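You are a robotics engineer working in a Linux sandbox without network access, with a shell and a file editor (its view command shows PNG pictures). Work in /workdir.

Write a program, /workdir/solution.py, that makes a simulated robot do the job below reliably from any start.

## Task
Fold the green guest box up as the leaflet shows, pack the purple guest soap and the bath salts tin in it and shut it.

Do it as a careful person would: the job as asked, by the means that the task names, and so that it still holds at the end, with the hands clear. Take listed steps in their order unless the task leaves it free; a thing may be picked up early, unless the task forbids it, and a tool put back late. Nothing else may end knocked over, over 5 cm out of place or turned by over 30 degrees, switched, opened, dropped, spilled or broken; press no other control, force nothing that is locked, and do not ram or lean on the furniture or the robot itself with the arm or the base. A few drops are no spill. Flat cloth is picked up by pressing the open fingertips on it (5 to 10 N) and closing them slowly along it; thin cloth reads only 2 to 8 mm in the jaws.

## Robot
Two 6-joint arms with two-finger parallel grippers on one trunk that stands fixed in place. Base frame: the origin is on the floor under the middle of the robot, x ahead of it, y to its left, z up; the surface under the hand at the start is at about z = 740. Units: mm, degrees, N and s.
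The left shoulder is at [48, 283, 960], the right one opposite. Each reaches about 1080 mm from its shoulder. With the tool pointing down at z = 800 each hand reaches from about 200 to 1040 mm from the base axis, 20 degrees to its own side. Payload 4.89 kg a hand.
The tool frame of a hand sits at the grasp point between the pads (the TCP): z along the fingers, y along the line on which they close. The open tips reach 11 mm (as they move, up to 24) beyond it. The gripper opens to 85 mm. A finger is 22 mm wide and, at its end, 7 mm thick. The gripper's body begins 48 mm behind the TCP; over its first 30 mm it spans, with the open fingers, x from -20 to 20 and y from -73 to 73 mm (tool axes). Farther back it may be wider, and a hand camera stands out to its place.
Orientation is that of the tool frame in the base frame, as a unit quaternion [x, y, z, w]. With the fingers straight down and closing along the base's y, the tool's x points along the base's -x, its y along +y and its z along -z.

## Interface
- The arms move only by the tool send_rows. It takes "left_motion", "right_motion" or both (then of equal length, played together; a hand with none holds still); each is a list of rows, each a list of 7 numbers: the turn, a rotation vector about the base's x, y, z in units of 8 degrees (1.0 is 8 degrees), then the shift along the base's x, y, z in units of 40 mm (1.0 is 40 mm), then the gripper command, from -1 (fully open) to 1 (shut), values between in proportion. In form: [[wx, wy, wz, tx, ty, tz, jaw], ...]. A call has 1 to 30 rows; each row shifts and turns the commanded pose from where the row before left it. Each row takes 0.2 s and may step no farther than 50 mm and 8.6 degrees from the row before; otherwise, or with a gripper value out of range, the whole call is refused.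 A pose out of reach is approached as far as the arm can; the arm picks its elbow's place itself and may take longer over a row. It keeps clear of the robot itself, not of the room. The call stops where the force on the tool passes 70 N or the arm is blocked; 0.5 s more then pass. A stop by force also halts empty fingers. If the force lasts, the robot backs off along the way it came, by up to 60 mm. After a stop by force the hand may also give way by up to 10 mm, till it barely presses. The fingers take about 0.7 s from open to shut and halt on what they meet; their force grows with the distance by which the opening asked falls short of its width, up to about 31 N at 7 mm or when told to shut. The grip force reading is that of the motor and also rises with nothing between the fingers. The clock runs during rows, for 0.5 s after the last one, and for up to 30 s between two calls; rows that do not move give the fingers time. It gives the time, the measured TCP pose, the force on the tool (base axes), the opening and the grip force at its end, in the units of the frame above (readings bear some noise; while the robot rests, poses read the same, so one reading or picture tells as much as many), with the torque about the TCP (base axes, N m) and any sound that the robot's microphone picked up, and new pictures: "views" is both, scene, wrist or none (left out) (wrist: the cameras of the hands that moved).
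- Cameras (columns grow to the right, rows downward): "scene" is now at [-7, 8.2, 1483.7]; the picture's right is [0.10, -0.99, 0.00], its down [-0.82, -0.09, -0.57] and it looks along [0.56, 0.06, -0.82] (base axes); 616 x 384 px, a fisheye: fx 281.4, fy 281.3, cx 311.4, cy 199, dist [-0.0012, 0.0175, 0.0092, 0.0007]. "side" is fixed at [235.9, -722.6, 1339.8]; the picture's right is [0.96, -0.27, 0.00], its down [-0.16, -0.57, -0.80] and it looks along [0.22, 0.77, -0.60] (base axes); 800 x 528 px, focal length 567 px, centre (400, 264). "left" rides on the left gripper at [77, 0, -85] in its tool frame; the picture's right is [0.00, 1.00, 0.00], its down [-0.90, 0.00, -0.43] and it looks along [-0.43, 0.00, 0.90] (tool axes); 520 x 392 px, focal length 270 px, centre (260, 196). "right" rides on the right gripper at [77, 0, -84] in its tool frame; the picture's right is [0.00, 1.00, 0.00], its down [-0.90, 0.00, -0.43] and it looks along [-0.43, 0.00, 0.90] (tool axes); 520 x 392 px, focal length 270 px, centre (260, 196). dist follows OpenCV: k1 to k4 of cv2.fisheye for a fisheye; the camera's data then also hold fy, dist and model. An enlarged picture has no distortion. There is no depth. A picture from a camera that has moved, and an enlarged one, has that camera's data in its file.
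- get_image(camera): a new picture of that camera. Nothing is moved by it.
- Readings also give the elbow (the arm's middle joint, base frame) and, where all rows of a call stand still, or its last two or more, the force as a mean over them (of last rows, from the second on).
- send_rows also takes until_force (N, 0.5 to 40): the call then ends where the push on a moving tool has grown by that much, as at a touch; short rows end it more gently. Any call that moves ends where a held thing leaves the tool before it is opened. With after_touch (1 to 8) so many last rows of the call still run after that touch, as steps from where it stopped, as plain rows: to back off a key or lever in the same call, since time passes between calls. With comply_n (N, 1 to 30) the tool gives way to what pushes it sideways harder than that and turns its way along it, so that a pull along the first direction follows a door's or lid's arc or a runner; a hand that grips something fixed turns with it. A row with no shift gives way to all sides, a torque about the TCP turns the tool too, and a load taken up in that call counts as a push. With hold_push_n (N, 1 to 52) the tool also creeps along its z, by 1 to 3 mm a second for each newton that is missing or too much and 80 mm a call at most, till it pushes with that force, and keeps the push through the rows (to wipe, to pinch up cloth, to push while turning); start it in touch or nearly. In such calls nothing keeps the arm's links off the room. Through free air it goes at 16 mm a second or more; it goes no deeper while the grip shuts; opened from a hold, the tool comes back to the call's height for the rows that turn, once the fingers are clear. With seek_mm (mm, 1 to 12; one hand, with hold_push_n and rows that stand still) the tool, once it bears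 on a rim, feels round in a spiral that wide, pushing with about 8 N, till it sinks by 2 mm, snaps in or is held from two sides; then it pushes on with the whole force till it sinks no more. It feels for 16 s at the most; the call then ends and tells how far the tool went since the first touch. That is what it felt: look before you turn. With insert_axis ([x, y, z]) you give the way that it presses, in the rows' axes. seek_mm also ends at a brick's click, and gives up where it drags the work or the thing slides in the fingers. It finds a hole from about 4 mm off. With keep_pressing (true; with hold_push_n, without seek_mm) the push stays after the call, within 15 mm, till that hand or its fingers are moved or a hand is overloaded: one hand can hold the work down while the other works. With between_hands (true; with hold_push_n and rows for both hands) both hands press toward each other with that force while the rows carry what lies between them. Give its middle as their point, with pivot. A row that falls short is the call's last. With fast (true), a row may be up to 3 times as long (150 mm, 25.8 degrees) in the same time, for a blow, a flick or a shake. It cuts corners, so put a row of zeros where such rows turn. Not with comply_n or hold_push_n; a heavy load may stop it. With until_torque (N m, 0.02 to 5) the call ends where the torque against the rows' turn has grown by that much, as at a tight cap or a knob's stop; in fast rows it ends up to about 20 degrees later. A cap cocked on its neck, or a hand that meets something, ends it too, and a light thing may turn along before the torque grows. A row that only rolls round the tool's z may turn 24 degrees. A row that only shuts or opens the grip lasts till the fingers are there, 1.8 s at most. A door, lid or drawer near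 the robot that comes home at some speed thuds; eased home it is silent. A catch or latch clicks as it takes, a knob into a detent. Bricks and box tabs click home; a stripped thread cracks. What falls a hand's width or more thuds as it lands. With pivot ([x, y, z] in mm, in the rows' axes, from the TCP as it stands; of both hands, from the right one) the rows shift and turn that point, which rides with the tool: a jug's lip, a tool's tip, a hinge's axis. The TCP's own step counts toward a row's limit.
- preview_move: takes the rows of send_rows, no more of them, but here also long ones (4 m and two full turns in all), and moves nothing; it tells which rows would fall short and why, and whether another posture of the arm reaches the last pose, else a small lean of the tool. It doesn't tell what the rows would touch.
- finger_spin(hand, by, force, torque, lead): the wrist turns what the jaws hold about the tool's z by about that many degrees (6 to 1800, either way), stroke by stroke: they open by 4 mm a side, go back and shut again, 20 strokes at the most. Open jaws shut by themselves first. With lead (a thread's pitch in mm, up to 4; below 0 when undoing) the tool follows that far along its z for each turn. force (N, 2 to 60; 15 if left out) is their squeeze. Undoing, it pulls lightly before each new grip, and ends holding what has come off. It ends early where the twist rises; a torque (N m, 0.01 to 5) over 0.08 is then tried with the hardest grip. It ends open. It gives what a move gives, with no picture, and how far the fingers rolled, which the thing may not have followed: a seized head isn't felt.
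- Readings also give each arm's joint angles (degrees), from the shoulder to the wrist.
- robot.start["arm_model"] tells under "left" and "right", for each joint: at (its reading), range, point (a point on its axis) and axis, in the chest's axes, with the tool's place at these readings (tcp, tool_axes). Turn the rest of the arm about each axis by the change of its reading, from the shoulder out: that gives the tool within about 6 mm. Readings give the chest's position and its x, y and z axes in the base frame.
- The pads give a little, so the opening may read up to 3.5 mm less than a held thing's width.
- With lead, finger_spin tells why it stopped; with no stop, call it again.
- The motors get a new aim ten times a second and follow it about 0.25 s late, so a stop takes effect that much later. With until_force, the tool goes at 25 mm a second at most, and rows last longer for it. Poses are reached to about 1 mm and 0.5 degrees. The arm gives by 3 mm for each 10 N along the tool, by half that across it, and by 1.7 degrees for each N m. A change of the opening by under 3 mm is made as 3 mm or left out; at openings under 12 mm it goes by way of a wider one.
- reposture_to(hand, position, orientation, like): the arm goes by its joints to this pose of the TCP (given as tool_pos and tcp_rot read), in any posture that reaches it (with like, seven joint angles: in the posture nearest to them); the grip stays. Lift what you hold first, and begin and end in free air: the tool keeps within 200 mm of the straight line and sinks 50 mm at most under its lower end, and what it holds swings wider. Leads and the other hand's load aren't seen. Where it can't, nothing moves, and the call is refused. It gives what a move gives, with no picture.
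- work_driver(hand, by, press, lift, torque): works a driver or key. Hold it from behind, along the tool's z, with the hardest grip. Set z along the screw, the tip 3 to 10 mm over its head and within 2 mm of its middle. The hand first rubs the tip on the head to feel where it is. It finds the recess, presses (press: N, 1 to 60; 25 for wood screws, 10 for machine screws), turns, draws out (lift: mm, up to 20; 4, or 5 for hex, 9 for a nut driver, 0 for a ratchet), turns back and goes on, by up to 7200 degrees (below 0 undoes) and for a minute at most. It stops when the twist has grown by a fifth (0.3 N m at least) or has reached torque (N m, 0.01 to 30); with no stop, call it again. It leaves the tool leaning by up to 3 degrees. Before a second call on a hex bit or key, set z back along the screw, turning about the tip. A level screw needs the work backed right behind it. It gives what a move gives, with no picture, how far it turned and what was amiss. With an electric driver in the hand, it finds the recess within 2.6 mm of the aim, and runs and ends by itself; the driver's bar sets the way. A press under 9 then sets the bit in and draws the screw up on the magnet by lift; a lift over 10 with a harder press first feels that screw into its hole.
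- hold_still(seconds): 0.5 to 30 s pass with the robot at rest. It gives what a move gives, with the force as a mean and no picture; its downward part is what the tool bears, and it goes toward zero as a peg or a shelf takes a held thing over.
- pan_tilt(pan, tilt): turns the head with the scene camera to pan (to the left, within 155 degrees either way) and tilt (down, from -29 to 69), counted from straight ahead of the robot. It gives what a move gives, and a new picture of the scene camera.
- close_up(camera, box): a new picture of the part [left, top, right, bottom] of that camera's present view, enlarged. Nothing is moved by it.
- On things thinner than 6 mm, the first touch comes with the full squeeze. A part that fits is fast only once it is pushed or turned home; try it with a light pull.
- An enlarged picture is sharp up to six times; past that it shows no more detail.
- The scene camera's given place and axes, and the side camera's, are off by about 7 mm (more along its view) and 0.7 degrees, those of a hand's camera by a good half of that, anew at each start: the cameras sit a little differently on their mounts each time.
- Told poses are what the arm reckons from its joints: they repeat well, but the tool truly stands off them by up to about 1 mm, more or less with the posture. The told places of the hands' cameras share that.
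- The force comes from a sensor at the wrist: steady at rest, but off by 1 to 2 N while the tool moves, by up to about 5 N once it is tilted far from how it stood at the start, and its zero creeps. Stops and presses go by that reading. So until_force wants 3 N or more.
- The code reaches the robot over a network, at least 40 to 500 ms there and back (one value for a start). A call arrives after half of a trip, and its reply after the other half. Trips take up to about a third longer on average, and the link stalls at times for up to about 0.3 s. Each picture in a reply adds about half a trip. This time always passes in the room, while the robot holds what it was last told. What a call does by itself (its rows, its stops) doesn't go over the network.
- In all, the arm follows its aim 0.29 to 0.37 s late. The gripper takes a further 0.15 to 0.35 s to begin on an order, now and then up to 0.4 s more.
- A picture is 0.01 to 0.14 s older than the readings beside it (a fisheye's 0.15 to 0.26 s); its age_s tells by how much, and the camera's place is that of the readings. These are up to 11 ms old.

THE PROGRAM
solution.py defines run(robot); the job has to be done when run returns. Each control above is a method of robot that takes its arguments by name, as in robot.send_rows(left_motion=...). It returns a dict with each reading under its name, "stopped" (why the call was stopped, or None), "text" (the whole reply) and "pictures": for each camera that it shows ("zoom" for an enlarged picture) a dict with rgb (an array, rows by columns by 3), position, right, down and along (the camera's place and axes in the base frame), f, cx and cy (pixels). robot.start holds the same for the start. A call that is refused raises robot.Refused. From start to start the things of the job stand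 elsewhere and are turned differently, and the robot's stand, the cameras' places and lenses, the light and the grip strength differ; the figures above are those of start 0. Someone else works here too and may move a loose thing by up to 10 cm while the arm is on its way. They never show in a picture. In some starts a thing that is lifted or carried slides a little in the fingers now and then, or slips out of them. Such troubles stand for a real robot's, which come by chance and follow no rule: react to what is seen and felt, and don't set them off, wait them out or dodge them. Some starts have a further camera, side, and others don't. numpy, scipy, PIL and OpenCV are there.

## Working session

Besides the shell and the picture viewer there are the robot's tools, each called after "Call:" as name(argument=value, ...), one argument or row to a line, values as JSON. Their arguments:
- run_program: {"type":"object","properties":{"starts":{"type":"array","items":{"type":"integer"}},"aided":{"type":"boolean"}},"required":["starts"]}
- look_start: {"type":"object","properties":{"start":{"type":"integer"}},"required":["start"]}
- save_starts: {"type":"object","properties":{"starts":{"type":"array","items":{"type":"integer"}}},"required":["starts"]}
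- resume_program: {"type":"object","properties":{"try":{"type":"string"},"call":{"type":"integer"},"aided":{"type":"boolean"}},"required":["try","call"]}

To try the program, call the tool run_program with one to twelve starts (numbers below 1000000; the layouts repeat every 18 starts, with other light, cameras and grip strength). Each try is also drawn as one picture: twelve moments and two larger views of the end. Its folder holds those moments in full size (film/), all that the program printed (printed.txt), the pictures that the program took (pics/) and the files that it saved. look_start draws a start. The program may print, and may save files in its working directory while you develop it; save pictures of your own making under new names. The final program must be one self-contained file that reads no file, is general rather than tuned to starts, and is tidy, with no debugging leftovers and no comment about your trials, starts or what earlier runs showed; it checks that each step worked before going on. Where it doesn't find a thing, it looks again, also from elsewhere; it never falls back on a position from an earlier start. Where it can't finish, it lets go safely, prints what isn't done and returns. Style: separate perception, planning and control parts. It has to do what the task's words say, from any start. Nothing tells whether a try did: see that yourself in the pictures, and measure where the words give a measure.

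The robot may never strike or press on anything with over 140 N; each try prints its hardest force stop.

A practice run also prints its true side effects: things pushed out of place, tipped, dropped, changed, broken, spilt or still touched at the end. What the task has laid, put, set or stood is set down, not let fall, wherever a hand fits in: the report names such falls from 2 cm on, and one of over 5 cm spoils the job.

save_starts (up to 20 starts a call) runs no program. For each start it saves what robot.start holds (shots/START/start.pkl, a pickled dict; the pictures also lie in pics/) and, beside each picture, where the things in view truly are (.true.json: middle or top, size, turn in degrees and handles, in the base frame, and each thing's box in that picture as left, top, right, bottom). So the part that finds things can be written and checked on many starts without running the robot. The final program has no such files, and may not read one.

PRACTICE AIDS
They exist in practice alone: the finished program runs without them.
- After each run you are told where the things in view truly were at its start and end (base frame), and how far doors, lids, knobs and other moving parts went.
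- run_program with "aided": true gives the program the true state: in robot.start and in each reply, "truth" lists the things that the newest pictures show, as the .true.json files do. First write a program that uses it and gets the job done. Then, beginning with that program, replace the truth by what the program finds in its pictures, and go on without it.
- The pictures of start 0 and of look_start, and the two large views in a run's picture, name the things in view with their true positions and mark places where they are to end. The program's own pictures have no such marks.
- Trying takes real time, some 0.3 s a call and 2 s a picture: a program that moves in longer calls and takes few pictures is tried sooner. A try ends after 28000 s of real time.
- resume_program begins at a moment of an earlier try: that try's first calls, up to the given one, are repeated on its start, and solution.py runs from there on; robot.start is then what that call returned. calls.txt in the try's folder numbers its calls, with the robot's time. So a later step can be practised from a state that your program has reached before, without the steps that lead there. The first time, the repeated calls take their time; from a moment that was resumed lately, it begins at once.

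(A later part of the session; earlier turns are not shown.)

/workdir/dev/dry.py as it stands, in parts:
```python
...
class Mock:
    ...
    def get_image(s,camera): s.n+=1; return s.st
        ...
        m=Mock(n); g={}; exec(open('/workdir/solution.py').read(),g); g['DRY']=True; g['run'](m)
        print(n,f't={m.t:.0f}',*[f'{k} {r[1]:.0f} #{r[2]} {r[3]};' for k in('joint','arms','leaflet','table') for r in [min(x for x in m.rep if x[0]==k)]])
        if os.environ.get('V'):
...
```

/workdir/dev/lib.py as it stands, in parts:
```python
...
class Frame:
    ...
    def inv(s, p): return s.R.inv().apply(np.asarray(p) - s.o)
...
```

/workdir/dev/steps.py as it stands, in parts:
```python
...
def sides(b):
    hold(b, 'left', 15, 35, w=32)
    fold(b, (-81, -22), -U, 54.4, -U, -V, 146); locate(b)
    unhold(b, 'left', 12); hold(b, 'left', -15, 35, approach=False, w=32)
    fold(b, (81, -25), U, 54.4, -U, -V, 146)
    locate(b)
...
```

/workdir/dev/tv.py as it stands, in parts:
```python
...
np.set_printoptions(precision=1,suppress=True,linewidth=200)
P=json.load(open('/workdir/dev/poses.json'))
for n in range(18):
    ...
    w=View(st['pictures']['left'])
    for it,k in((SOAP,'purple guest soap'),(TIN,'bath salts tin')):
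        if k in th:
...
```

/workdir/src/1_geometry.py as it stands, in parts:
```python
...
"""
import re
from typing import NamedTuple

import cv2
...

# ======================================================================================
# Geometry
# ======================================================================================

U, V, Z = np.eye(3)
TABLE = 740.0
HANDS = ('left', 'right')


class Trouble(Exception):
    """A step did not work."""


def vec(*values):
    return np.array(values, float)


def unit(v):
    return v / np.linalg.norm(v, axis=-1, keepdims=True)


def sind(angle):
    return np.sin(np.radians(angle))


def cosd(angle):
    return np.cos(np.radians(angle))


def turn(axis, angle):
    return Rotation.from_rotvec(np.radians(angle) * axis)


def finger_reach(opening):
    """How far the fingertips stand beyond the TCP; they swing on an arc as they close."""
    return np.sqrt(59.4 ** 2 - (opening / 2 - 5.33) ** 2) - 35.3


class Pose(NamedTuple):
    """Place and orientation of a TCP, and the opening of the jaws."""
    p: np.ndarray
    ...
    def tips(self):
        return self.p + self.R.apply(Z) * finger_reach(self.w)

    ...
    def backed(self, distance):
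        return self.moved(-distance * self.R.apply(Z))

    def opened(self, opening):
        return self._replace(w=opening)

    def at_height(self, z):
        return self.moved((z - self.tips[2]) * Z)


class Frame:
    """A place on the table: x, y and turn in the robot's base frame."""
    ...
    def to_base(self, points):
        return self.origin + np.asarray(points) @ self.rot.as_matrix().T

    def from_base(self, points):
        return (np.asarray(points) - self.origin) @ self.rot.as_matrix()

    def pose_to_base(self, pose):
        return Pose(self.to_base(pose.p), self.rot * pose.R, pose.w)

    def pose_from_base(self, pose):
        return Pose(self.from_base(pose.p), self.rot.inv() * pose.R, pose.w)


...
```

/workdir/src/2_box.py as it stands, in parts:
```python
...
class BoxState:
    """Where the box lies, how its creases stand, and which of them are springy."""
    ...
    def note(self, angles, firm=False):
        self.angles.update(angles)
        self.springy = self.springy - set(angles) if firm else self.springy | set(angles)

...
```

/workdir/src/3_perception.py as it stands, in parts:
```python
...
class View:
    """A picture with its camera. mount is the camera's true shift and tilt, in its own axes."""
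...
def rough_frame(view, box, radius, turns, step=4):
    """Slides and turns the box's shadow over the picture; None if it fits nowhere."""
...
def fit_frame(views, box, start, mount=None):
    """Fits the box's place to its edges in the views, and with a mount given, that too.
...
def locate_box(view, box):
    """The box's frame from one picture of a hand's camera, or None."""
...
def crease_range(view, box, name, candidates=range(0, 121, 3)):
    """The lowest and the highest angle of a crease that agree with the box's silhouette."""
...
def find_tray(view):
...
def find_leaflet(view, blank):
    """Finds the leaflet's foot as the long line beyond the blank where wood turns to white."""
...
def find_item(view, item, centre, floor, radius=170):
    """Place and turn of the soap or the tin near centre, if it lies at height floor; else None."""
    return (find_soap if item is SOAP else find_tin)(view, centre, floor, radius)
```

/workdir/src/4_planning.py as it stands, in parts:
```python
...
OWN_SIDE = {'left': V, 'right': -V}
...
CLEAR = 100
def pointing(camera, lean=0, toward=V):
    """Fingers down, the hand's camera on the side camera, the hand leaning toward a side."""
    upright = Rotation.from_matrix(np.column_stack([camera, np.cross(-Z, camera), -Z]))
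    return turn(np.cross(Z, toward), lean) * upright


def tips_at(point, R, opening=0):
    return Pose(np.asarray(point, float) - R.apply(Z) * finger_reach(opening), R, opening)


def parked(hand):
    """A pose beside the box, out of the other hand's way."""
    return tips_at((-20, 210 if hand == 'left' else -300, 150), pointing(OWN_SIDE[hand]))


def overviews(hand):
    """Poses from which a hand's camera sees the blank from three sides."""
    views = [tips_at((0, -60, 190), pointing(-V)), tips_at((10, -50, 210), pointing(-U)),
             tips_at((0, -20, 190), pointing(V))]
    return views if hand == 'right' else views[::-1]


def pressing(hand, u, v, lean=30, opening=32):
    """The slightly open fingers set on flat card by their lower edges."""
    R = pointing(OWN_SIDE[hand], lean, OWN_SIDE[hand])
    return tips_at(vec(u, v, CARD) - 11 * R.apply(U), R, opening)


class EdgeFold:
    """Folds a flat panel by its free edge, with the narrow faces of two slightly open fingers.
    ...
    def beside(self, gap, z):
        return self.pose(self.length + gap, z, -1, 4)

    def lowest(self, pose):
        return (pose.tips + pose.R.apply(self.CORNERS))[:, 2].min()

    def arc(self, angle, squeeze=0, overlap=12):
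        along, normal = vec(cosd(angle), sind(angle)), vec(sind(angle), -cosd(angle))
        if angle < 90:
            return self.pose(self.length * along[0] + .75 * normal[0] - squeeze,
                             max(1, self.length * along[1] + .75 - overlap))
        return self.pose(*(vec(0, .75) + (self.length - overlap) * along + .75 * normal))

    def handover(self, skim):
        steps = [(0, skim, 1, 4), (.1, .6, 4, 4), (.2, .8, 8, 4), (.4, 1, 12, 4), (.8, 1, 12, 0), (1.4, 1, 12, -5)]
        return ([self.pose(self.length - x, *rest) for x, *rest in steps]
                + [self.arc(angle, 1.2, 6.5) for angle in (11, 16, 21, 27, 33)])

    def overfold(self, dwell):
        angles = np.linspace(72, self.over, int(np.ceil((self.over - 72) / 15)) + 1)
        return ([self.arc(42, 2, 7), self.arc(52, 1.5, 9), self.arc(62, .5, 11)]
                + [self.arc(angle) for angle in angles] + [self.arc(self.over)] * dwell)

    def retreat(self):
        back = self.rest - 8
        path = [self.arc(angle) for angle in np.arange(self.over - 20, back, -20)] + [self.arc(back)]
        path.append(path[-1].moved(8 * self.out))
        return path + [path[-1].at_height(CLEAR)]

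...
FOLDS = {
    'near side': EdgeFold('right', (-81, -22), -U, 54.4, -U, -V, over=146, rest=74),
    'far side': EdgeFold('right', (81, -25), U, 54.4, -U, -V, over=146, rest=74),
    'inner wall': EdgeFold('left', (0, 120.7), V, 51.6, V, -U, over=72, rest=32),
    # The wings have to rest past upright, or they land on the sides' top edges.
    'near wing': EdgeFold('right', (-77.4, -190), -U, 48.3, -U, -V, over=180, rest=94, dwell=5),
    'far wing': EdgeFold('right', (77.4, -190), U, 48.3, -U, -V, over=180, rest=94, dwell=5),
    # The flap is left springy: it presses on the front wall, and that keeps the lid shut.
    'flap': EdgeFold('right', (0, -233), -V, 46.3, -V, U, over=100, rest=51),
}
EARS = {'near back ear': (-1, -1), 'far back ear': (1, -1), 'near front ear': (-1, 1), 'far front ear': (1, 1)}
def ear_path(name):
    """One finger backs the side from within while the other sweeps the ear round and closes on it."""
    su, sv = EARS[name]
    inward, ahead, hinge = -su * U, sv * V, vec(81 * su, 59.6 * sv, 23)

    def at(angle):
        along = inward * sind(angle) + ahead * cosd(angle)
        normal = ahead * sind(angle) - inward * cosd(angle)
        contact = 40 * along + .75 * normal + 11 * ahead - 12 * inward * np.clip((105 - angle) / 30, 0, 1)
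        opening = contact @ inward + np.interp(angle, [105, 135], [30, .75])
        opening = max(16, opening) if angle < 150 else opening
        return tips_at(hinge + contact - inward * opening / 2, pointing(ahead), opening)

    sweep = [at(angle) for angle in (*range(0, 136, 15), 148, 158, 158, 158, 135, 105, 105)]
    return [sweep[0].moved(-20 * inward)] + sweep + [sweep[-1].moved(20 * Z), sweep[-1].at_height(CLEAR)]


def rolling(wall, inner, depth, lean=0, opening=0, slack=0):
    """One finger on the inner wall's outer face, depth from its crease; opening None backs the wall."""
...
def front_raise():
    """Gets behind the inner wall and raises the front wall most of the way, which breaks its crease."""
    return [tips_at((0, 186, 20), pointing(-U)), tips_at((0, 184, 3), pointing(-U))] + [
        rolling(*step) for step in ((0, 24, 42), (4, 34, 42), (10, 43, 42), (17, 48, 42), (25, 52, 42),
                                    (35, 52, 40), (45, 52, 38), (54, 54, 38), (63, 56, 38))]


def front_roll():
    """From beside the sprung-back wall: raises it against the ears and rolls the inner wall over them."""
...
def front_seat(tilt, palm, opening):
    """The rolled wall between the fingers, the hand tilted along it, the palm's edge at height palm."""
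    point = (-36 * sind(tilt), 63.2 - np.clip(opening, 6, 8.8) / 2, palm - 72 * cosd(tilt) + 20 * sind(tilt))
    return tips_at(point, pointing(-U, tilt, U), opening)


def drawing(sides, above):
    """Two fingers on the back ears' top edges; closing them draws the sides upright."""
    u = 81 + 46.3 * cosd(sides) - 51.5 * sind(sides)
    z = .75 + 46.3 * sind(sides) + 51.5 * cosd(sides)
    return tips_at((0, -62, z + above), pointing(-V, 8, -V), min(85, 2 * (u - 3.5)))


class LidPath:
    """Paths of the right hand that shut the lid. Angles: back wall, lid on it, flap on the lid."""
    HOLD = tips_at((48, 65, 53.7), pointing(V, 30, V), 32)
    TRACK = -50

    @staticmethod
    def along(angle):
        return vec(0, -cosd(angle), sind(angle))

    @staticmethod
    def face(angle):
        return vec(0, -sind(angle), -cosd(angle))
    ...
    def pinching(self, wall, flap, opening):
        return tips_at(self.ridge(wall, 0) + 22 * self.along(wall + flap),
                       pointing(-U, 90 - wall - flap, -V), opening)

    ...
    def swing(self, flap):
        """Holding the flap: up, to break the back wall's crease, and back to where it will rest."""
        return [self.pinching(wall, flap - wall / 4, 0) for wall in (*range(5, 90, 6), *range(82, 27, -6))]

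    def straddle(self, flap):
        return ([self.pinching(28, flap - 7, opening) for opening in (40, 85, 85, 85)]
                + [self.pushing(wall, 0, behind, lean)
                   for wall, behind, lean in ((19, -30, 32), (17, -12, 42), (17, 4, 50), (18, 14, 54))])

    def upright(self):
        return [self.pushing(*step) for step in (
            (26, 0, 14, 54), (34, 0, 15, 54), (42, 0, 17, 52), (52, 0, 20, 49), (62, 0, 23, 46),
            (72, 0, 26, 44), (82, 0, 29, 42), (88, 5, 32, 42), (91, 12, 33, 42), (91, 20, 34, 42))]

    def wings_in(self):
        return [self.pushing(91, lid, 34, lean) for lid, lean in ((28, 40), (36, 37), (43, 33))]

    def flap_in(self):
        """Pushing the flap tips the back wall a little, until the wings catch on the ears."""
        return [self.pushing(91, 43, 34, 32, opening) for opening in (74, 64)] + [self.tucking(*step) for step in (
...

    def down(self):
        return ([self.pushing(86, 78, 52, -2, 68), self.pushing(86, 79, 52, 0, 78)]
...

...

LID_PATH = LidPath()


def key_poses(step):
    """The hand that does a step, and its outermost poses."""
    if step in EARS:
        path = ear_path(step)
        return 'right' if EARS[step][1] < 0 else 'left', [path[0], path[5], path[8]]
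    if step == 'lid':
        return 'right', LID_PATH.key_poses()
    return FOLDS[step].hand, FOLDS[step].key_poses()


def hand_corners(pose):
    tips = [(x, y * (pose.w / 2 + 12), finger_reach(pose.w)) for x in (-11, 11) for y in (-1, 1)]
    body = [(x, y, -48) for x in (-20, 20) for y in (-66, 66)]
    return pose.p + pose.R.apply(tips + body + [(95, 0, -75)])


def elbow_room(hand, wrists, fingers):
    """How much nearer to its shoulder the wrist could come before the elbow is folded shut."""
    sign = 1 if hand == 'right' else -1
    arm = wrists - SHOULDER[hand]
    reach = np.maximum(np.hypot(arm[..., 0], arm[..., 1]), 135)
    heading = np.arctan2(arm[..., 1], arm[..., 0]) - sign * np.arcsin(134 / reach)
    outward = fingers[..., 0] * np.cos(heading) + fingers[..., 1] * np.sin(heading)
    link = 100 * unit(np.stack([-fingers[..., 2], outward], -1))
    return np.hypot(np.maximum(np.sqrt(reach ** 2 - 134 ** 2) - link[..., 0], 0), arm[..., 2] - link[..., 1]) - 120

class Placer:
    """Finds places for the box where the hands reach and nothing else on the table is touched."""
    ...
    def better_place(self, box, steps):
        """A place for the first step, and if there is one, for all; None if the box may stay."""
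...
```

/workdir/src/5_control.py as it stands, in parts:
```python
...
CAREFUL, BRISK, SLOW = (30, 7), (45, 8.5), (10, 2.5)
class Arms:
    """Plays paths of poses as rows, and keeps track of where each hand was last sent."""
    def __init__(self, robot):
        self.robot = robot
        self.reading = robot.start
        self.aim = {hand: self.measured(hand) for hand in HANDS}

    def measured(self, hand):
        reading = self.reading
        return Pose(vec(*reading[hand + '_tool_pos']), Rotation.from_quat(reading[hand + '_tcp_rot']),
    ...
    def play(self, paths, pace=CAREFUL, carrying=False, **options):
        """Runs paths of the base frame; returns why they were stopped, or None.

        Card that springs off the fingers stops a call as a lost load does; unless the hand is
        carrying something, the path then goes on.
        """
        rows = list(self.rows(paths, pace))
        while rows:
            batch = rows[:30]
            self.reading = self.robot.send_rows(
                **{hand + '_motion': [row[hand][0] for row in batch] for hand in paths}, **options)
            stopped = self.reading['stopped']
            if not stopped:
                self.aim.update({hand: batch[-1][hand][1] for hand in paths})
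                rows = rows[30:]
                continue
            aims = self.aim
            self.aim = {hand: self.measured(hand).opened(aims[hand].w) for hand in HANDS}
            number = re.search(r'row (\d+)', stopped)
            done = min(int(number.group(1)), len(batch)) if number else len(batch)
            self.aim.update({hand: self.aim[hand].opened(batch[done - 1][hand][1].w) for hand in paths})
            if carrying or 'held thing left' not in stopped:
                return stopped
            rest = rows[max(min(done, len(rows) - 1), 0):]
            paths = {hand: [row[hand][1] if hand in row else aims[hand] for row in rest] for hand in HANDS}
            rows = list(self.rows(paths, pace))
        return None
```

```bash
cd /workdir && python3 - <<'EOF'
import re
p='src/4_planning.py'; s=open(p).read()
old=s[s.index("def parked(hand):"):s.index("def pressing(")]
new='''def parked(hand):
    """A pose of the base frame, out of the other hand's way and of the head camera's view."""
    return tips_at((430, 340 if hand == 'left' else -540, TABLE + 250), pointing(-U))


def overviews(hand):
    """Poses from which a hand's camera sees the whole box, from two sides."""
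    side = OWN_SIDE[hand]
    return [tips_at(vec(10, -45, 200) - 50 * side, pointing(-U)),
            tips_at(vec(10, -45, 170) + 90 * side, pointing(-U)),
            tips_at(vec(0, -40, 190) + 20 * side, pointing(side))]


def dragging(hand):
    """The wide open fingers set upright on the middle of the base."""
    return tips_at((0, 0, CARD), pointing(OWN_SIDE[hand]), 76)


'''
s=s.replace(old,new)
old=s[s.index("    def handover(self, skim):"):s.index("    def retreat(self):")]
new='''    def handover(self, skim):
        steps = [(1.8, skim, 1, 4), (1.9, .6, 4, 4), (2, .8, 8, 4), (2.2, 1, 12, 4), (2.6, 1, 12, 0), (3.2, 1, 12, -5)]
        return ([self.pose(self.length - x, *rest) for x, *rest in steps]
                + [self.arc(angle, 3, 6.5) for angle in (11, 16, 21, 27, 33)])

    def overfold(self):
        angles = np.linspace(72, self.over, int(np.ceil((self.over - 72) / 15)) + 1)
        return ([self.arc(42, 2.5, 7), self.arc(52, 1.5, 9), self.arc(62, .5, 11)]
                + [self.arc(angle) for angle in angles] + [self.arc(self.over)] * self.dwell)

'''
s=s.replace(old,new)
s=s.replace("over=146, rest=74)","over=146, rest=74, dwell=5)").replace("over=180, rest=94, dwell=5)","over=180, rest=96, dwell=12)").replace("over=100, rest=51)","over=100, rest=51, dwell=5)")
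s=s.replace("(*range(0, 136, 15), 148, 158, 158, 158, 135, 105, 105)","(*range(0, 136, 15), 148, *[158] * 7, 135, 105, 105)")
s=s.replace('''LID_PATH = LidPath()
''','''LID_PATH = LidPath()


class Hold(NamedTuple):
    """Which hand keeps the box in place during a step, where, and how deep it is sent into the card."""
    hand: str
    pose: Pose
    depth: float = 10


LEFT_ON_BASE = Hold('left', pressing('left', -15, 35))
RIGHT_ON_BASE = Hold('right', pressing('right', 0, -12, opening=24))
LEFT_ON_LID = Hold('left', pressing('left', 0, -133, lean=25))
HOLDS = {
    'near side': Hold('left', pressing('left', 15, 35)), 'far side': LEFT_ON_BASE,
    'near back ear': LEFT_ON_BASE, 'far back ear': LEFT_ON_BASE,
    'near front ear': RIGHT_ON_BASE, 'far front ear': RIGHT_ON_BASE, 'inner wall': RIGHT_ON_BASE,
    'near wing': LEFT_ON_LID, 'far wing': LEFT_ON_LID, 'flap': LEFT_ON_LID,
    'lid': Hold('left', tips_at((48, 65, 53.7), pointing(V, 30, V), 32), 8),
}
BERTHS = {SOAP: vec(-28.5, -6, CARD), TIN: vec(38, -6, CARD)}


def gripping(item, foot, yaw, spread):
    """The fingers on either side of an item that stands at foot, its length turned by yaw from u."""
    R = turn(Z, (yaw + 90) % 180 - 90) * pointing(-U)
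    return tips_at(foot + (item.height - 11) * Z, R, item.width).opened(item.width + spread)
''')
s=s.replace("    HOLD = tips_at((48, 65, 53.7), pointing(V, 30, V), 32)\n","")
open(p,'w').write(s)

p='src/5_control.py'; s=open(p).read()
s=s.replace('''        self.aim = {hand: self.measured(hand) for hand in HANDS}

''','''        self.aim = {hand: self.measured(hand) for hand in HANDS}
        self.clicks = 0

''',1)
s=s.replace('''            stopped = self.reading['stopped']
''','''            self.clicks += self.reading['text'].partition('heard:')[2].count('click')
            stopped = self.reading['stopped']
''')
s+='''

class Bench:
    """Both hands and their cameras at work on the box. Poses and forces are in the box's frame."""
    GAP = 6

    def __init__(self, robot):
        self.robot = robot
        self.arms = Arms(robot)
        self.box = BoxState(Frame(420, -80, 0))
        self.mounts = {}
        self.held = None

    def aim(self, hand):
        return self.box.frame.pose_from_base(self.arms.aim[hand])

    def measured(self, hand):
        return self.box.frame.pose_from_base(self.arms.measured(hand))

    def force(self, hand):
        return self.box.frame.rot.inv().apply(self.arms.force(hand))

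    def view(self, hand):
        return View(self.robot.get_image(camera=hand)['pictures'][hand], self.mounts.get(hand))

    def play(self, hand, path, pace=CAREFUL, **options):
        return self.arms.play({hand: [self.box.frame.pose_to_base(pose) for pose in path]}, pace, **options)

    def move(self, hand, path, pace=CAREFUL, **options):
        stopped = self.play(hand, path, pace, **options)
        if stopped:
            raise Trouble(stopped)

    def way(self, hand, goal, height=CLEAR):
        """Up, across and down to the goal."""
        here = self.aim(hand)
        ends = [pose.at_height(height) for pose in (here, goal) if pose.tips[2] < height - 1]
        return ends + [goal]

    def travel(self, hand, goal, **options):
        self.move(hand, self.way(hand, goal), BRISK, **options)

    def park(self, *hands):
        for hand in hands:
            goal = self.box.frame.pose_from_base(parked(hand))
            if np.linalg.norm(goal.p - self.aim(hand).p) > 5:
                self.travel(hand, goal)

    def press(self, hand, pose, depth):
        """Sets the fingers on the card and leans on it; the arm's give sets the force."""
        self.move(hand, self.way(hand, pose.moved(12 * Z)), BRISK)
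        free = self.force(hand)
        self.move(hand, [pose.moved(z * Z) for z in (3, -1, -depth / 2, -depth)])
        if not depth < (self.force(hand) - free)[2] < 4.5 * depth:
            raise Trouble('the hand did not come to rest on the box')

    def lift_off(self, hand):
        pose = self.aim(hand)
        pose = pose.opened(min(85, pose.w + 4))
        self.move(hand, [pose.moved(6 * Z), pose.moved(14 * Z), pose.at_height(max(CLEAR, pose.tips[2] + 40))], BRISK)

    def hold(self, hold):
        self.press(*hold)
        self.held = hold

    def release(self):
        if self.held:
            hand, self.held = self.held.hand, None
            self.lift_off(hand)

    def drag(self, hand, goal):
        """Slides the box over the table under two fingertips, to the frame goal."""
        self.press(hand, dragging(hand), 5)
        pose = goal.pose_to_base(self.aim(hand))
        stopped = self.arms.play({hand: [pose]}, SLOW)
        if stopped:
            raise Trouble(stopped)
        self.box.frame = goal
        self.lift_off(hand)

    def feel_table(self, fold):
        """Touches the table beside the edge. Returns the shift that makes heights true there,
        the height that the fingers read at the table, and the force that they read off it."""
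        hand = fold.hand
        self.move(hand, [fold.beside(self.GAP, 12), fold.beside(self.GAP, 5)], BRISK)
        error, free = fold.lowest(self.measured(hand)) - 5, self.force(hand)
        self.move(hand, [fold.beside(self.GAP, z - error) for z in (2, 0, -1.5, -2.5)])
        table = fold.lowest(self.measured(hand))
        return (table - error) * Z, table, free

    def lift_edge(self, fold, skim):
        """Leans on a flat panel's edge and gets a finger under it.

        Returns the shift from the planned path to the edge as it was felt, or None if it got away.
        """
        hand, gap = fold.hand, -2
        level, table, free = self.feel_table(fold)
        path = [fold.beside(self.GAP, skim + .6)] + [fold.beside(x, skim) for x in (self.GAP, self.GAP / 2, 0, gap)]
        for _ in range(5):
            self.move(hand, [pose.moved(level) for pose in path])
            force = self.force(hand) - free
            push = force @ fold.out
            if push > max(6, 4.5 + .6 * force[2]):
                shift = level + (gap + 1.8) * fold.out
                self.move(hand, [pose.moved(shift) for pose in fold.handover(skim)])
                if (self.force(hand) - free) @ fold.out > 2:
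                    return shift
                break
            if fold.lowest(self.measured(hand)) > table + 1.4:
                break
            gap -= np.clip((8 - push) / 2.5, .6, 2)
            path = [fold.beside(gap, skim)]
        self.move(hand, [self.aim(hand).moved(5 * Z), fold.beside(self.GAP, 20), fold.beside(self.GAP, CLEAR)])
        return None

    def draw_sides(self):
        """Draws the sides upright by the back ears, and keeps the box held down by them."""
        self.move('right', self.way('right', drawing(72, 35)) + [drawing(72, 8)], BRISK)
        free = self.force('right')
        self.move('right', [drawing(72, 2)] + [drawing(sides, -1.5) for sides in (*range(72, 91, 3), 92)]
                  + [drawing(92, -3), drawing(92, -6), drawing(92, -6)])
        self.held = Hold('right', drawing(92, 0), 6)
        if (self.force('right') - free)[2] < 4:
            raise Trouble('the fingers missed the back ears')

    def seat_tabs(self):
        """Pinches the rolled wall, then presses its top down with the palm; True if both tabs clicked."""
        before = self.arms.clicks
        self.move('left', [front_seat(*step, 8.8) for step in ((14, 84), (28, 74), (40, 64), (48, 58), (48, 53))])
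        self.move('left', [front_seat(48, 53, 4)] * 4)
        for palm in range(48, 28, -4):
            if self.arms.clicks >= before + 2 or self.force('left')[2] > 50:
                break
            self.move('left', [front_seat(48, palm, 4)] * 2)
        centred = front_seat(48, 52, 4).moved(-1.5 * V)
        self.move('left', [front_seat(48, 52, 4)] + [centred.opened(22)] * 3
                  + [centred.moved(12 * Z).opened(22), centred.at_height(CLEAR).opened(30)])
        return self.arms.clicks >= before + 2

    def pick(self, item, foot, yaw):
        """Grips an item with the left hand; False if the fingers met something else or nothing."""
        pose = gripping(item, foot, yaw, 16)
        self.move('left', [pose.moved(20 * Z)], BRISK)
        if not self.play('left', [pose], until_force=8):
            self.move('left', [pose.opened(item.width - 4)] * 4)
            if abs(self.measured('left').w - item.width + .5) < 2.5:
                return True
        self.move('left', [self.aim('left').opened(pose.w)] * 3 + [pose.at_height(CLEAR)])
        return False

    def put(self, item):
        """Carries the gripped item over the walls and sets it down; False if it was lost on the way."""
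        goal = gripping(item, BERTHS[item], 0, -4)
        lost = self.play('left', self.way('left', goal.at_height(78), 78) + [goal.moved(26 * Z)], carrying=True)
        if not lost:
            self.play('left', [goal.moved(-3 * Z)], carrying=True, until_force=5)
            lost = self.measured('left').w < item.width - 3
        pose = self.aim('left').opened(item.width + 6)
        self.move('left', [pose] * 3 + [pose.moved(20 * Z), pose.at_height(CLEAR)])
        return not lost
'''
open(p,'w').write(s)

open('src/6_job.py','w').write('''

# ======================================================================================
# The job
# ======================================================================================

def other(hand):
    return HANDS[1 - HANDS.index(hand)]


class Job:
    """The steps of the leaflet and the packing, each with its check."""

    def __init__(self, robot):
        self.robot = robot
        self.bench = self.make_bench(robot)
        self.box = self.bench.box
        self.tray = self.placer = None

    make_bench = Bench

    def survey(self):
        """Finds the blank and what stands round it, and calibrates the hands' cameras on it."""
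        bench, box = self.bench, self.box
        bench.park(*HANDS)
        for pan in (0, -20, 20):
            view = View(self.robot.pan_tilt(pan=pan, tilt=57)['pictures']['scene'])
            rough = rough_frame(view, box, 300, range(-180, 180, 4))
            if rough:
                break
        else:
            raise Trouble('the flat box was not found')
        box.frame = rough = (fit_frame([view], box, rough) or [rough])[0]
        found = [find_tray(view), find_leaflet(view, rough)]
        self.calibrate('right')
        error = box.frame.place - rough.place
        error = error * (1, 1, 0) * (np.linalg.norm(error[:2]) < 25)
        found = [each and each._replace(frame=Frame(*each.frame.place + error)) for each in found]
        self.tray = found[0]
        self.placer = Placer([each for each in found if each], box.frame)
        bench.park('right')
        self.calibrate('left')

    def calibrate(self, hand):
        bench, box = self.bench, self.box
        views = []
        for pose in overviews(hand):
            bench.travel(hand, pose)
            views.append(bench.view(hand))
        start = rough_frame(views[0], box, 132, range(-32, 33, 4))
        fitted = start and fit_frame(views, box, start, np.zeros(6))
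        if not fitted:
            raise Trouble(f'the {hand} camera did not find the flat box')
        box.frame, bench.mounts[hand] = fitted

    def glance(self, hand):
        """Corrects the box's place from where the hand is; returns the view and whether it could."""
        view = self.bench.view(hand)
        frame = locate_box(view, self.box)
        self.box.frame = frame or self.box.frame
        return view, bool(frame)

    def find_box(self, hand):
        if self.glance(hand)[1]:
            return
        self.bench.park(other(hand))
        for pose in overviews(hand):
            self.bench.travel(hand, pose)
            if self.glance(hand)[1]:
                return
        raise Trouble('the box was not found')

    def make_room(self, step):
        """Slides the box to where the hands can do the step, if they cannot where it lies."""
        bench, hand = self.bench, HOLDS[step].hand
        steps = list(HOLDS)[list(HOLDS).index(step):]
        for _ in range(3):
            goal = self.placer.better_place(self.box, steps)
            if not goal or np.linalg.norm((goal.place - self.box.frame.place) * (1, 1, 2)) < 6:
                return
            bench.release()
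            bench.park(other(hand))
            bench.travel(hand, dragging(hand).at_height(CLEAR))
            self.find_box(hand)
            bench.drag(hand, goal)
            self.find_box(hand)

    def hold_for(self, step):
        bench, hold = self.bench, HOLDS[step]
        if bench.held is not hold:
            same_hand = bench.held and bench.held.hand == hold.hand
            bench.release()
            if not same_hand:
                bench.park(other(hold.hand))
            bench.travel(hold.hand, hold.pose.at_height(max(CLEAR, hold.pose.tips[2] + 70)))
            self.find_box(hold.hand)
            bench.hold(hold)

    def check(self, hand, name, least):
        view, _ = self.glance(hand)
        if crease_range(view, self.box, name)[1] < least:
            raise Trouble(f'the {name} does not stand')

    def fold_edge(self, name):
        bench, fold = self.bench, FOLDS[name]
        self.make_room(name)
        self.hold_for(name)
        bench.travel(fold.hand, fold.beside(bench.GAP, CLEAR))
        for skim in (.3, 0, .5, -.3, .2, .6):
            self.glance(fold.hand)
            shift = bench.lift_edge(fold, skim)
            if shift is not None:
                break
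        else:
            raise Trouble(f'the edge of the {name} could not be lifted')
        bench.move(fold.hand, [pose.moved(shift) for pose in fold.overfold() + fold.retreat()])
        self.box.note({name: fold.rest})
        self.check(fold.hand, name, fold.rest - 15)

    def fold_ear(self, name):
        bench, hand = self.bench, other(HOLDS[name].hand)
        self.make_room(name)
        self.hold_for(name)
        path = ear_path(name)
        bench.travel(hand, path[0].at_height(CLEAR))
        self.glance(hand)
        bench.move(hand, path)
        self.box.note({name: 85})
        self.check(hand, name, 70)

    def roll_front_wall(self):
        bench, box = self.bench, self.box
        self.hold_for('inner wall')
        path = front_raise()
        bench.move('left', bench.way('left', path[0]), BRISK)
        bench.move('left', path[1:] + [rolling(*step, 42) for step in ((45, 50), (25, 45), (10, 30), (4, 20))])
        box.note({'front wall': 25, 'inner wall': 35})
        bench.release()
        bench.travel('right', drawing(72, CLEAR - 50))
        self.glance('right')
        bench.draw_sides()
        bench.move('left', front_roll())
        if not bench.seat_tabs():
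            raise Trouble('the tabs did not click into their slots')
        box.note({'near side': 91, 'far side': 91, 'front wall': 90, 'wall top': 89, 'inner wall': 91}, firm=True)
        box.note({'near front ear': 90, 'far front ear': 90}, firm=True)
        bench.release()
        bench.park('right')
        self.check('left', 'front wall', 84)

    def spot(self, item, centre, floors, radius):
        """The foot and the turn of an item near centre, as the left camera sees it from here."""
        view, frame = self.bench.view('left'), self.box.frame
        for floor in floors:
            found = find_item(view, item, frame.to_base(centre), floor, radius)
            if found:
                return frame.from_base(found.origin) + floor * Z, found.place[2] - frame.place[2]
        return None

    def search(self, item):
        """Looks for an item on the tray, then in the box and on the table round both."""
        frame = self.box.frame
        tray = frame.from_base(self.tray.frame.origin) if self.tray else vec(0, 300, 0)
        for centre in (tray, vec(0, 0, 0), tray / 2, tray + 100 * V, tray - 80 * U):
            self.bench.travel('left', tips_at(centre * (1, 1, 0) + (20, 0, 170), pointing(-U), 85))
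            found = self.spot(item, centre, [5], 190)
            if found:
                return found
        raise Trouble(f'the {item.name} was not found')

    def floor_at(self, point):
        if self.tray and self.tray.gap(self.box.frame.to_base(point * (1, 1, 0))) < -8:
            return 5
        return CARD if abs(point[0]) < 81 and abs(point[1]) < 62 else 0

    def pack(self, item):
        bench = self.bench
        bench.release()
        bench.park('right')
        foot, yaw = self.search(item)
        for _ in range(4):
            bench.travel('left', gripping(item, foot, yaw * (item is SOAP), 30).at_height(85))
            found = self.spot(item, foot, [self.floor_at(foot)], 120) or self.search(item)
            moved = np.linalg.norm((found[0] - foot)[:2])
            foot, yaw = found
            if moved < 8:
                break
        if not bench.pick(item, foot, yaw * (item is SOAP)):
            raise Trouble(f'the {item.name} was not gripped')
        if not bench.put(item):
            raise Trouble(f'the {item.name} slipped from the fingers')
        bench.travel('left', gripping(item, BERTHS[item], 0, 30).at_height(CLEAR))
        self.glance('left')
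        found = self.spot(item, BERTHS[item], [CARD], 60)
        if not found or np.linalg.norm((found[0] - BERTHS[item]) * (1, .3, 0)) > 5:
            raise Trouble(f'the {item.name} does not lie in its place')

    def shut_lid(self):
        bench, box, path = self.bench, self.box, LID_PATH
        self.hold_for('lid')
        flap = box.angles['flap']
        pinch = path.pinching(0, flap, 36)
        bench.travel('right', pinch.backed(90))
        self.glance('right')
        bench.move('right', [pinch.backed(35), pinch] + [pinch.opened(0)] * 5)
        bench.move('right', path.swing(flap), carrying=True)
        bench.move('right', path.straddle(flap))
        bench.move('right', path.upright() + path.wings_in())
        free = bench.force('right')
        tuck = path.flap_in()
        for part in (tuck[:-3], tuck[-3:]):
            bench.move('right', part)
            if np.linalg.norm(bench.force('right') - free) > 12:
                raise Trouble('the flap did not go in')
        bench.move('right', path.down())
        bench.move('right', [bench.aim('right').moved(z * Z) for z in (3, 10, 30, 80)])
        box.note({'back wall': 89, 'lid': 91, 'flap': 88, 'near wing': 92, 'far wing': 92}, firm=True)
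        bench.release()
        bench.park('left')
        bench.travel('right', tips_at((-110, 0, 90), pointing(-U), 85))
        self.check('right', 'lid', 86)

    def steps(self):
        return ([('finding the flat box', self.survey)]
                + [(f'folding the {name} up', partial(self.fold_edge, name)) for name in ('near side', 'far side')]
                + [(f'folding the {name} in', partial(self.fold_ear, name)) for name in EARS]
                + [('lifting the inner wall', partial(self.fold_edge, 'inner wall')),
                   ('locking the front wall', self.roll_front_wall)]
                + [(f'folding the {name} up', partial(self.fold_edge, name))
                   for name in ('near wing', 'far wing', 'flap')]
                + [('making room for the lid', partial(self.make_room, 'lid'))]
                + [(f'packing the {item.name}', partial(self.pack, item)) for item in BERTHS]
                + [('shutting the lid', self.shut_lid)])

    def let_go(self):
        """The working hand first, so that the box is held until nothing pushes it."""
        bench = self.bench
        holder = bench.held.hand if bench.held else 'left'
        bench.held = None
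        for hand in (other(holder), holder):
            pose = bench.aim(hand)
            if pose.tips[2] < 200:
                pose = pose.opened(min(85, pose.w + 14))
                bench.play(hand, [pose.moved(3 * Z)] * 3 + [pose.moved(15 * Z), pose.at_height(200)])
            bench.play(hand, [self.box.frame.pose_from_base(parked(hand))], BRISK)

    def attempt(self, action, tries=3):
        """Runs a step, again from free hands if need be; returns its last trouble, or None."""
        for _ in range(tries):
            try:
                action()
                return None
            except (Trouble, self.robot.Refused) as trouble:
                last = trouble
                self.let_go()
        return last


def run(robot):
    job = Job(robot)
    steps = job.steps()
    for index, (name, action) in enumerate(steps):
        trouble = job.attempt(action)
        if trouble:
            print(f'Gave up {name}: {trouble}. Not done: ' + ', '.join(name for name, _ in steps[index:]) + '.')
            return
    job.bench.park(*HANDS)
    print('The box is folded, packed and shut.')
''')
p='src/1_geometry.py'; s=open(p).read()
s=s.replace("import re\nfrom typing","import re\nfrom functools import partial\nfrom typing")
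open(p,'w').write(s)
p='src/6_job.py'; s=open(p).read()
s=s.replace("self.bench = self.make_bench(robot)","self.bench = Bench(robot)").replace("    make_bench = Bench\n\n","")
open(p,'w').write(s)
EOF
cat runs/023_start3/log.txt | cut -c1-200 | head -70; cat runs/022_start3/log.txt | grep -E "grip|carry|release"; cat runs/025_start3/log.txt | cut -c1-200; nproc; free -g
```

```text
#1 LOC moved (-0.9 -0.1) 0.9 FW=90 IW=92 LBE=88 LS=91 RBE=85 RS=91 WT=88
#2 hold t179 L(0.4 -143.1 6.5) e(0.4 0.0 10.1) F(1 2 21) w33.7 
#5 engage zt=0.1 t187 R(-137.0 -189.7 0.7) e(-1.1 0.2 0.9) F(-1 0 0) w24.0 
#6 more t188 R(-136.9 -189.8 0.7) e(-2.6 0.2 0.9) F(-8 -0 5) w24.0 
#7 diag t189 R(-137.0 -189.7 0.6) e(-1.9 0.3 0.8) F(-3 -1 0) w23.5 
    [0.7] (48.4 0.1)
#9 diag t190 R(-136.9 -189.6 1.6) e(-1.9 0.4 0.7) F(-4 1 -0) w24.0 
    [2.9] (48.3 0.2)
#11 diag t192 R(-136.5 -189.7 2.6) e(-1.5 0.4 0.3) F(-3 1 0) w24.0 
    [5.3] (47.9 0.1)
#13 diag t193 R(-136.4 -189.8 4.0) e(-1.6 0.2 0.3) F(-3 1 -1) w24.0 
    [8.0] (47.7 0.2)
#15 diag t195 R(-135.4 -190.1 4.2) e(-2.0 -0.2 0.5) F(-5 -0 -0) w23.5 
    [7.9] (47.8 0.3)
#17 diag t196 R(-136.5 -191.0 4.2) e(-2.4 -1.0 0.5) F(-7 -2 -0) w24.4 
    [8.0] (47.7 0.4)
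#19 diag t198 R(-136.2 -190.7 6.1) e(-2.7 -0.7 -0.1) F(-6 -3 -0) w24.9 
    [10.4] (47.4 2.4)
#21 diag t199 R(-135.2 -190.7 10.6) e(-2.6 -0.6 0.3) F(-6 -3 -1) w24.4 
    [16.3] (46.4 6.8)
#23 handover t201 R(-129.1 -190.7 24.3) e(-2.2 -0.7 1.0) F(-7 -2 2) w24.4 
#24 over t204 R(-53.9 -192.7 8.4) e(-1.5 -2.5 5.3) F(-6 -6 14) w26.0 
#25 over ANG FW=90 IW=92 LBE=88 LS=91 RBE=85 RLW=172 RS=91 WT=88
#27 LOC moved (0.1 -0.3) -0.0 FW=90 IW=92 LBE=88 LS=91 RBE=85 RLW=92 RS=91 WT=88
#30 engage zt=0.1 t214 R(136.1 -190.6 1.0) e(0.3 -0.6 0.6) F(1 0 1) w24.0 
#31 more t215 R(135.8 -190.3 1.7) e(1.5 -0.3 1.3) F(7 -1 0) w23.5 
#32 diag t216 R(135.6 -190.7 1.4) e(1.4 -0.5 1.0) F(7 0 -0) w24.0 
    [92.1] (48.1 1.0)
#34 diag t218 R(135.7 -190.5 2.5) e(1.5 -0.4 0.9) F(6 -0 0) w23.5 
    [92.1] (48.2 1.1)
#36 diag t219 R(135.2 -190.6 3.8) e(1.2 -0.6 0.8) F(6 0 -0) w23.5 
    [92.1] (47.7 1.1)
#38 diag t220 R(134.8 -190.2 4.8) e(0.9 -0.2 0.4) F(5 0 -1) w23.5 
    [92.1] (47.2 0.9)
#40 diag t222 R(134.0 -191.0 5.4) e(1.7 -1.0 1.0) F(7 0 -0) w23.5 
    [92.1] (47.5 1.6)
#42 diag t223 R(134.8 -191.6 5.7) e(1.8 -1.5 1.3) F(9 -2 0) w24.4 
    [92.1] (47.2 1.9)
#44 diag t225 R(134.3 -191.6 7.7) e(1.8 -1.5 0.8) F(9 -3 0) w24.4 
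    [92.1] (46.7 3.9)
#46 diag t226 R(133.5 -191.4 11.8) e(2.0 -1.2 0.8) F(8 -4 -0) w24.9 
    [92.1] (45.8 8.1)
#48 handover t228 R(126.9 -191.5 25.1) e(1.1 -1.4 1.2) F(5 -3 1) w24.4 
#49 over t234 R(51.8 -192.8 8.4) e(0.3 -2.5 4.8) F(1 -5 12) w25.5 
#50 over ANG FW=90 IW=92 LBE=88 LLW=172 LS=91 RBE=85 RLW=92 RS=91 WT=88
#52 LOC moved (-0.2 -0.3) -0.2 FW=90 IW=92 LBE=88 LLW=99 LS=91 RBE=85 RLW=92 RS=91 WT=88
#55 engage zt=0.0 t244 R(0.1 -291.7 1.0) e(0 -2.2 0.4) F(-1 -5 1) w24.0 
#56 handover t247 R(1.0 -284.3 23.9) e(0.9 -2.3 0.8) F(2 -6 2) w24.4 
#57 over t250 R(2.3 -212.1 8.1) e(2.0 -0.8 4.2) F(4 -2 12) w25.3 
#58 over ANG FW=90 IW=92 LBE=88 LLW=99 LS=91 LF=172 RBE=85 RLW=92 RS=91 WT=88
#60 LOC moved (0.0 0.0) 0.0 FW=90 IW=92 LBE=88 LLW=99 LS=91 LF=92 RBE=85 RLW=92 RS=91 WT=88
#63 LOC moved (0.1 0.5) 0.0 FW=90 IW=92 LBE=88 LLW=99 LS=91 LF=92 RBE=85 RLW=92 RS=91 WT=88
#66 grip t265 L(200.4 279.7 11.8) e(0.1 0.5 -0.2) F(0 -0 0) w46.0 
#67 carry t269 L(-29.7 -6.0 9.4) e(-0.7 0.0 -0.1) F(0 -0 -1) w46.0 
#68 release t272 L(-29.7 -5.7 100.6) e(-0.6 0.3 0) F(-0 -0 -0) w52.4 
#69 LOC moved (0.0 0.0) 0.0 FW=90 IW=92 LBE=88 LLW=99 LS=91 LF=92 RBE=85 RLW=92 RS=91 WT=88
#71 grip t278 L(172.3 372.1 12.1) e(-0.6 0.9 -0.3) F(-0 -0 0) w49.5 
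#72 carry t283 L(38.3 -5.1 10.0) e(-0.7 0.9 -0.4) F(0 -0 -0) w49.5 
#73 release t286 L(38.0 -4.6 100.6) e(-1.0 1.5 -1.0) F(-0 -0 -0) w56.1 
#74 LOC moved (0.0 0.0) 0.0 FW=90 IW=92 LBE=88 LLW=99 LS=91 LF=92 RBE=85 RLW=92 RS=91 WT=88
#75 hold t291 L(45.7 65.8 53.7) e(-0.4 0.1 7.3) F(-1 2 19) w33.2 
#77 wing grip t296 R(-79.3 -175.9 22.7) e(0.6 0 -1.3) F(0 1 -0) w2.0 
#78 raise t301 R(-79.8 -148.7 77.2) e(0.1 0.3 -0.6) F(-1 2 -0) w2.0 
#79 let go t304 R(-80.0 -164.9 166.3) e(0 -0.1 -0.2) F(-0 1 -1) w29.9 
#80 LOC moved (-0.5 -0.5) -0.4 BW=21 FW=90 IW=92 LBE=88 LLW=99 LS=91 LF=92 RBE=85 RLW=90 RS=90 WT=88
#82 straddle t309 R(-47.8 -187.2 65.0) e(0.2 -0.1 -1.0) F(-0 0 -0) w85.1 
#83 LOC moved (0.0 0.0) 0.0 BW=21 FW=90 IW=92 LBE=88 LLW=99 LS=91 LF=92 RBE=85 RLW=90 RS=90 WT=88
#85 upright t312 R(-48.4 -30.0 144.0) e(-0.4 0.2 -1.0) F(-1 -0 -1) w85.1 
#86 LOC moved (0.0 0.0) 0.0 BW=86 FW=90 IW=92 LBE=90 LLW=99 LS=91 L=7 LF=92 RBE=89 RLW=90 RS=90 WT=88
#87 over t315 R(-48.4 -5.4 134.2) e(-0.4 -0.1 -1.0) F(-0 -1 -1) w80.3 
#67 grip t294 L(204.8 276.7 11.5) e(0 0.8 -0.5) F(-0 -0 1) w46.0 
#68 carry t299 L(-29.2 -4.4 9.6) e(-0.3 1.6 0.1) F(0 -1 -0) w46.0 
#69 release t301 L(-29.1 -4.6 100.6) e(-0.2 1.4 0) F(-0 -0 -0) w52.4 
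#72 grip t307 L(178.3 369.8 11.6) e(-0.5 1.2 -0.8) F(0 -0 0) w49.5 
#73 carry t312 L(38.7 -5.6 9.7) e(-0.4 0.4 -0.7) F(-0 -1 0) w49.5 
#74 release t315 L(38.5 -5.1 101.0) e(-0.6 0.9 -0.6) F(-0 -1 -0) w56.1 
#78 wing grip t325 R(-80.3 -176.1 23.5) e(-0.4 -0.2 -0.5) F(1 2 -1) w2.0 
#1 LOC moved (-1.1 -0.7) 0.7 LLW=99 LS=91 RLW=92 RS=91
#4 engage zt=0.5 t245 R(-0.1 -291.5 1.3) e(0 -1.8 0.2) F(-0 -5 0) w24.0 
#5 more t246 R(0.0 -291.4 1.3) e(0.1 -2.9 0.2) F(-2 -7 1) w24.4 
#6 handover t249 R(1.4 -283.3 25.3) e(1.3 -2.9 1.8) F(1 -8 4) w24.0 
#7 over t251 R(-0.1 -239.7 38.5) e(-0.1 -0.9 -0.2) F(0 -2 0) w24.0 
#8 over ANG LLW=99 LS=91 LF=101 RLW=92 RS=91
#11 LOC moved (-0.1 0.9) -0.1 LLW=99 LS=91 LF=51 RLW=92 RS=91
#12 hold t259 L(48.3 63.3 54.4) e(0.3 -1.4 8.5) F(-1 -1 22) w32.8 
#14 flap grip t265 R(-49.9 -246.8 17.6) e(0.1 0.2 0.0) F(0 3 1) w2.0 
#15 raise t269 R(-50.4 -56.6 192.3) e(-0.3 -0.4 0.4) F(0 -1 1) w2.0 
#16 LOC moved (0.1 -0.2) -0.2 BW=83 LLW=99 LS=91 L=8 LF=22 RLW=92 RS=90
#17 lower t273 R(-50.4 -220.8 101.8) e(-0.3 -0.3 0.2) F(-0 0 -0) w84.7 
#18 LOC moved (0.0 0) 0.0 LLW=99 LS=91 LF=42 RLW=92 RS=90
#19 straddle t276 R(-50.8 -186.8 82.9) e(-0.8 -0.3 0) F(-0 0 -1) w84.7 
#20 LOC moved (-0.1 0.0) -0.0 BW=29 LLW=99 LS=91 LF=42 RLW=92
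#22 upright t279 R(-50.2 -30.1 150.4) e(-0.2 -0.6 0.3) F(-0 -0 -1) w85.1 
#23 LOC moved (0.1 0) 0.0 LLW=99 LS=91 L=6 LF=42 RLW=92 RS=90
#25 wings in t282 R(-49.4 12.3 133.6) e(0.6 -8.2 8.1) F(-6 -18 20) 5d w87.1 
#26 LOC moved (0.9 4.3) -2.1 LLW=99 LS=91 L=24 LF=36 RLW=92 RS=90
#28 flap in t285 R(-50.2 15.9 120.5) e(-0.2 -0.7 5.2) F(-2 -0 15) 2d w84.5 
#29 LOC moved (0.5 0.8) -0.5 LLW=99 LS=91 L=32 LF=45 RLW=92 RS=90
#31 flap in t288 R(-50.5 19.4 102.5) e(0.1 -0.1 4.6) F(-2 -1 12) 2d w82.5 
#32 LOC moved (-0.1 -0.2) 0.1 LLW=99 LS=91 L=49 LF=51 RLW=92 RS=90
#34 flap in t290 R(-50.5 25.9 90.1) e(0.1 0.1 5.0) F(0 1 13) 2d w84.0 
#35 LOC moved (-0.2 -0.3) -0.4 BW=84 LLW=99 LS=91 L=59 LF=46 RLW=92 RS=90
#37 open t292 R(-50.7 45.2 72.9) e(-0.7 -0.6 0) F(0 -0 1) w85.1 stopped in row 4 (left hand): the held thing left the tool; the co
#38 open t294 L(43.2 63.0 46.0) e(-0.3 0 0.4) F(0 -1 2) w30.8 R(-50.7 45.2 73.3) e(0.0 0.0 0.4) F(0 -0 1) w85.1 
#39 LOC moved (-1.6 -13.1) -3.3 BW=90 LLW=99 LS=91 L=76 LF=-18 RLW=92 RS=90
#40 down t296 R(-49.7 47.5 54.4) e(0.3 -0.7 2.1) F(-0 -1 6) w85.6 
#41 LOC moved (-0.1 -8.5) -1.7 BW=88 LLW=98 LS=91 L=93 LF=-35 RLW=92 RS=90
#43 press t300 R(-51.1 54.2 52.8) e(0.5 -0.9 3.5) F(-1 -2 11) w85.6 
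#44 LOC moved (0.0 0.0) 0.0 BW=88 LLW=98 LS=91 L=94 LF=-49 RLW=92 RS=90
#46 LOC moved (-1.2 5.8) -5.0 LLW=98 LS=91 L=56 LF=-4 RLW=92 RS=90
#50 LOC moved (-99.1 -205.7) 89.6 BW=86 LLW=98 LS=91 L=68 LF=2 RLW=91 RS=90 ('TILT', 66)
#52 LOC moved (0.1 0.6) 0.2 BW=86 LLW=98 LS=91 L=68 LF=2 RLW=91 RS=90 ('TILT', 66)
2
               total        used        free      shared  buff/cache   available
Mem:               3           0           3           0           0           3
Swap:              0           0           0
```

```bash
cd /workdir && cat > dev/build.sh <<'EOF'
#!/bin/sh
# build.sh [dev files...] : final program + optional dev hooks -> solution.py
cd /workdir; cat src/[1-6]_*.py "$@" > solution.py; python3 -m py_compile solution.py
EOF
chmod +x dev/build.sh
cat > dev/dry2.py <<'EOF'
"""dry run of src/ with a kinematic mock and stubbed perception"""
import sys,json,glob,os,inspect,numpy as np
sys.path.insert(0,'/workdir/dev'); from dry import Mock
np.set_printoptions(precision=0,suppress=True,linewidth=200)
P=json.load(open('/workdir/dev/poses.json'))
def one(n):
    m=Mock(n); g={}; exec(''.join(open(f).read() for f in sorted(glob.glob('/workdir/src/[1-6]_*.py'))),g)
    Frame,Bench,Job,vec=g['Frame'],g['Bench'],g['Job'],g['vec']; th={t['name']:t for t in m.start['truth']}
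    S={'F':Frame(*P[n]),'drags':[],'n':0,'step':{}, 'put':set()}
    m.Refused=type('Refused',(Exception,),{}); m.pan_tilt=lambda **k:m.start
    Bench.view=lambda s,h:None
    rf,ff=g['rough_frame'],g['fit_frame']
    g['rough_frame']=lambda v,*a: rf(v,*a) if v else S['F']
    g['fit_frame']=lambda vs,*a: ff(vs,*a) if vs[0] else (S['F'],np.zeros(6))
    g['locate_box']=lambda v,b:S['F']; g['crease_range']=lambda *a:(0,120)
    def item(v,it,c,fl,r):
        if it in S['put']: return Frame(*S['F'].to_base(g['BERTHS'][it])[:2],0)
        t=th['purple guest soap' if it is g['SOAP'] else 'bath salts tin']; return Frame(*t['centre'][:2],t['yaw'])
    g['find_item']=item
    def force(s,h):
        f=inspect.currentframe().f_back; k=f.f_code.co_name
        if k in('press','draw_sides'): return vec(0,0,2*f.f_locals.get('depth',6) if 'free' in f.f_locals else 0)
        if k=='lift_edge': return 8*f.f_locals['fold'].out
        if k=='seat_tabs' and f.f_locals.get('palm')==36: s.arms.clicks+=2
        return vec(0,0,0)
    Bench.force=force
    pick,put,drag,att=Bench.pick,Bench.put,Bench.drag,Job.attempt
    def pick2(s,it,*a):
        ms=s.measured; s.measured=lambda h:ms(h).opened(it.width); r=pick(s,it,*a); del s.measured; return r
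    def put2(s,it): put(s,it); S['put'].add(it); return True
    def drag2(s,h,goal): S['drags'].append(f"{S['cur']}:{goal.place-S['F'].place}"); drag(s,h,goal); S['F']=goal
    def att2(s,a):
        S['cur']=str(getattr(a,'args',[''])[0])[:16] if hasattr(a,'args') else a.__name__; n0=m.n; a()
        for i in range(n0,m.n+1): S['step'][i]=S['cur']
    Bench.pick,Bench.put,Bench.drag,Job.attempt=pick2,put2,drag2,att2; g['print']=lambda *a:None
    g['run'](m)
    print(n,np.array(P[n]),f't={m.t:.0f}',*[f'{k} {r[1]:.0f} {S["step"].get(r[2])}/{r[3]};' for k in('joint','arms','leaflet','table') for r in [min(x for x in m.rep if x[0]==k)]],*S['drags'])
    if os.environ.get('V'):
        for k,lim in(('arms',25),('joint',8),('leaflet',30),('table',15)):
            calls=sorted({x[2] for x in m.rep if x[0]==k and x[1]<lim})
            if calls: print('  ',k,*[f'#{c}{S["step"].get(c)}:{r[1]:.0f}({r[3]})' for c in calls for r in [min(x for x in m.rep if x[0]==k and x[2]==c)]])
for n in ([int(a) for a in sys.argv[1:]] or range(18)): one(n)
EOF
time V=1 python3 dev/dry2.py 3 4
```

```text
3 [ 394. -116.   27.] t=306 joint 7 near side/right j2; arms 12 shut_lid/link/link2; leaflet 14 far wing/right f-1; table 34 shut_lid/right link;
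   arms #72near wing:20(link/link) #79far wing:20(link/link) #117shut_lid:14(link/link) #118shut_lid:12(link/link2) #119shut_lid:12(link/link2)
   joint #17near side:7(right j2)
   leaflet #75far wing:17(right f-1) #76far wing:14(right f-1) #77far wing:14(right f-1) #78far wing:19(right f-1)
4 [ 408. -194.  -27.] t=314 joint 3 near wing/right j2; arms 12 shut_lid/link/link2; leaflet 27 far side/right f1; table 34 shut_lid/right link; near side:[36.  0. 33.]
   arms #77near wing:20(link/link) #84far wing:20(link/link) #122shut_lid:14(link/link) #123shut_lid:12(link/link2) #124shut_lid:12(link/link2)
   joint #22near side:5(right j2) #73near wing:3(right j2) #74near wing:3(right j2) #75near wing:3(right j2) #76near wing:4(right j2)
   leaflet #29far side:29(right f1) #30far side:27(right f1) #31far side:27(right f1) #65roll_front_wall:29(left w1)
real	0m18.175s
user	0m17.219s
sys	0m0.326s
```

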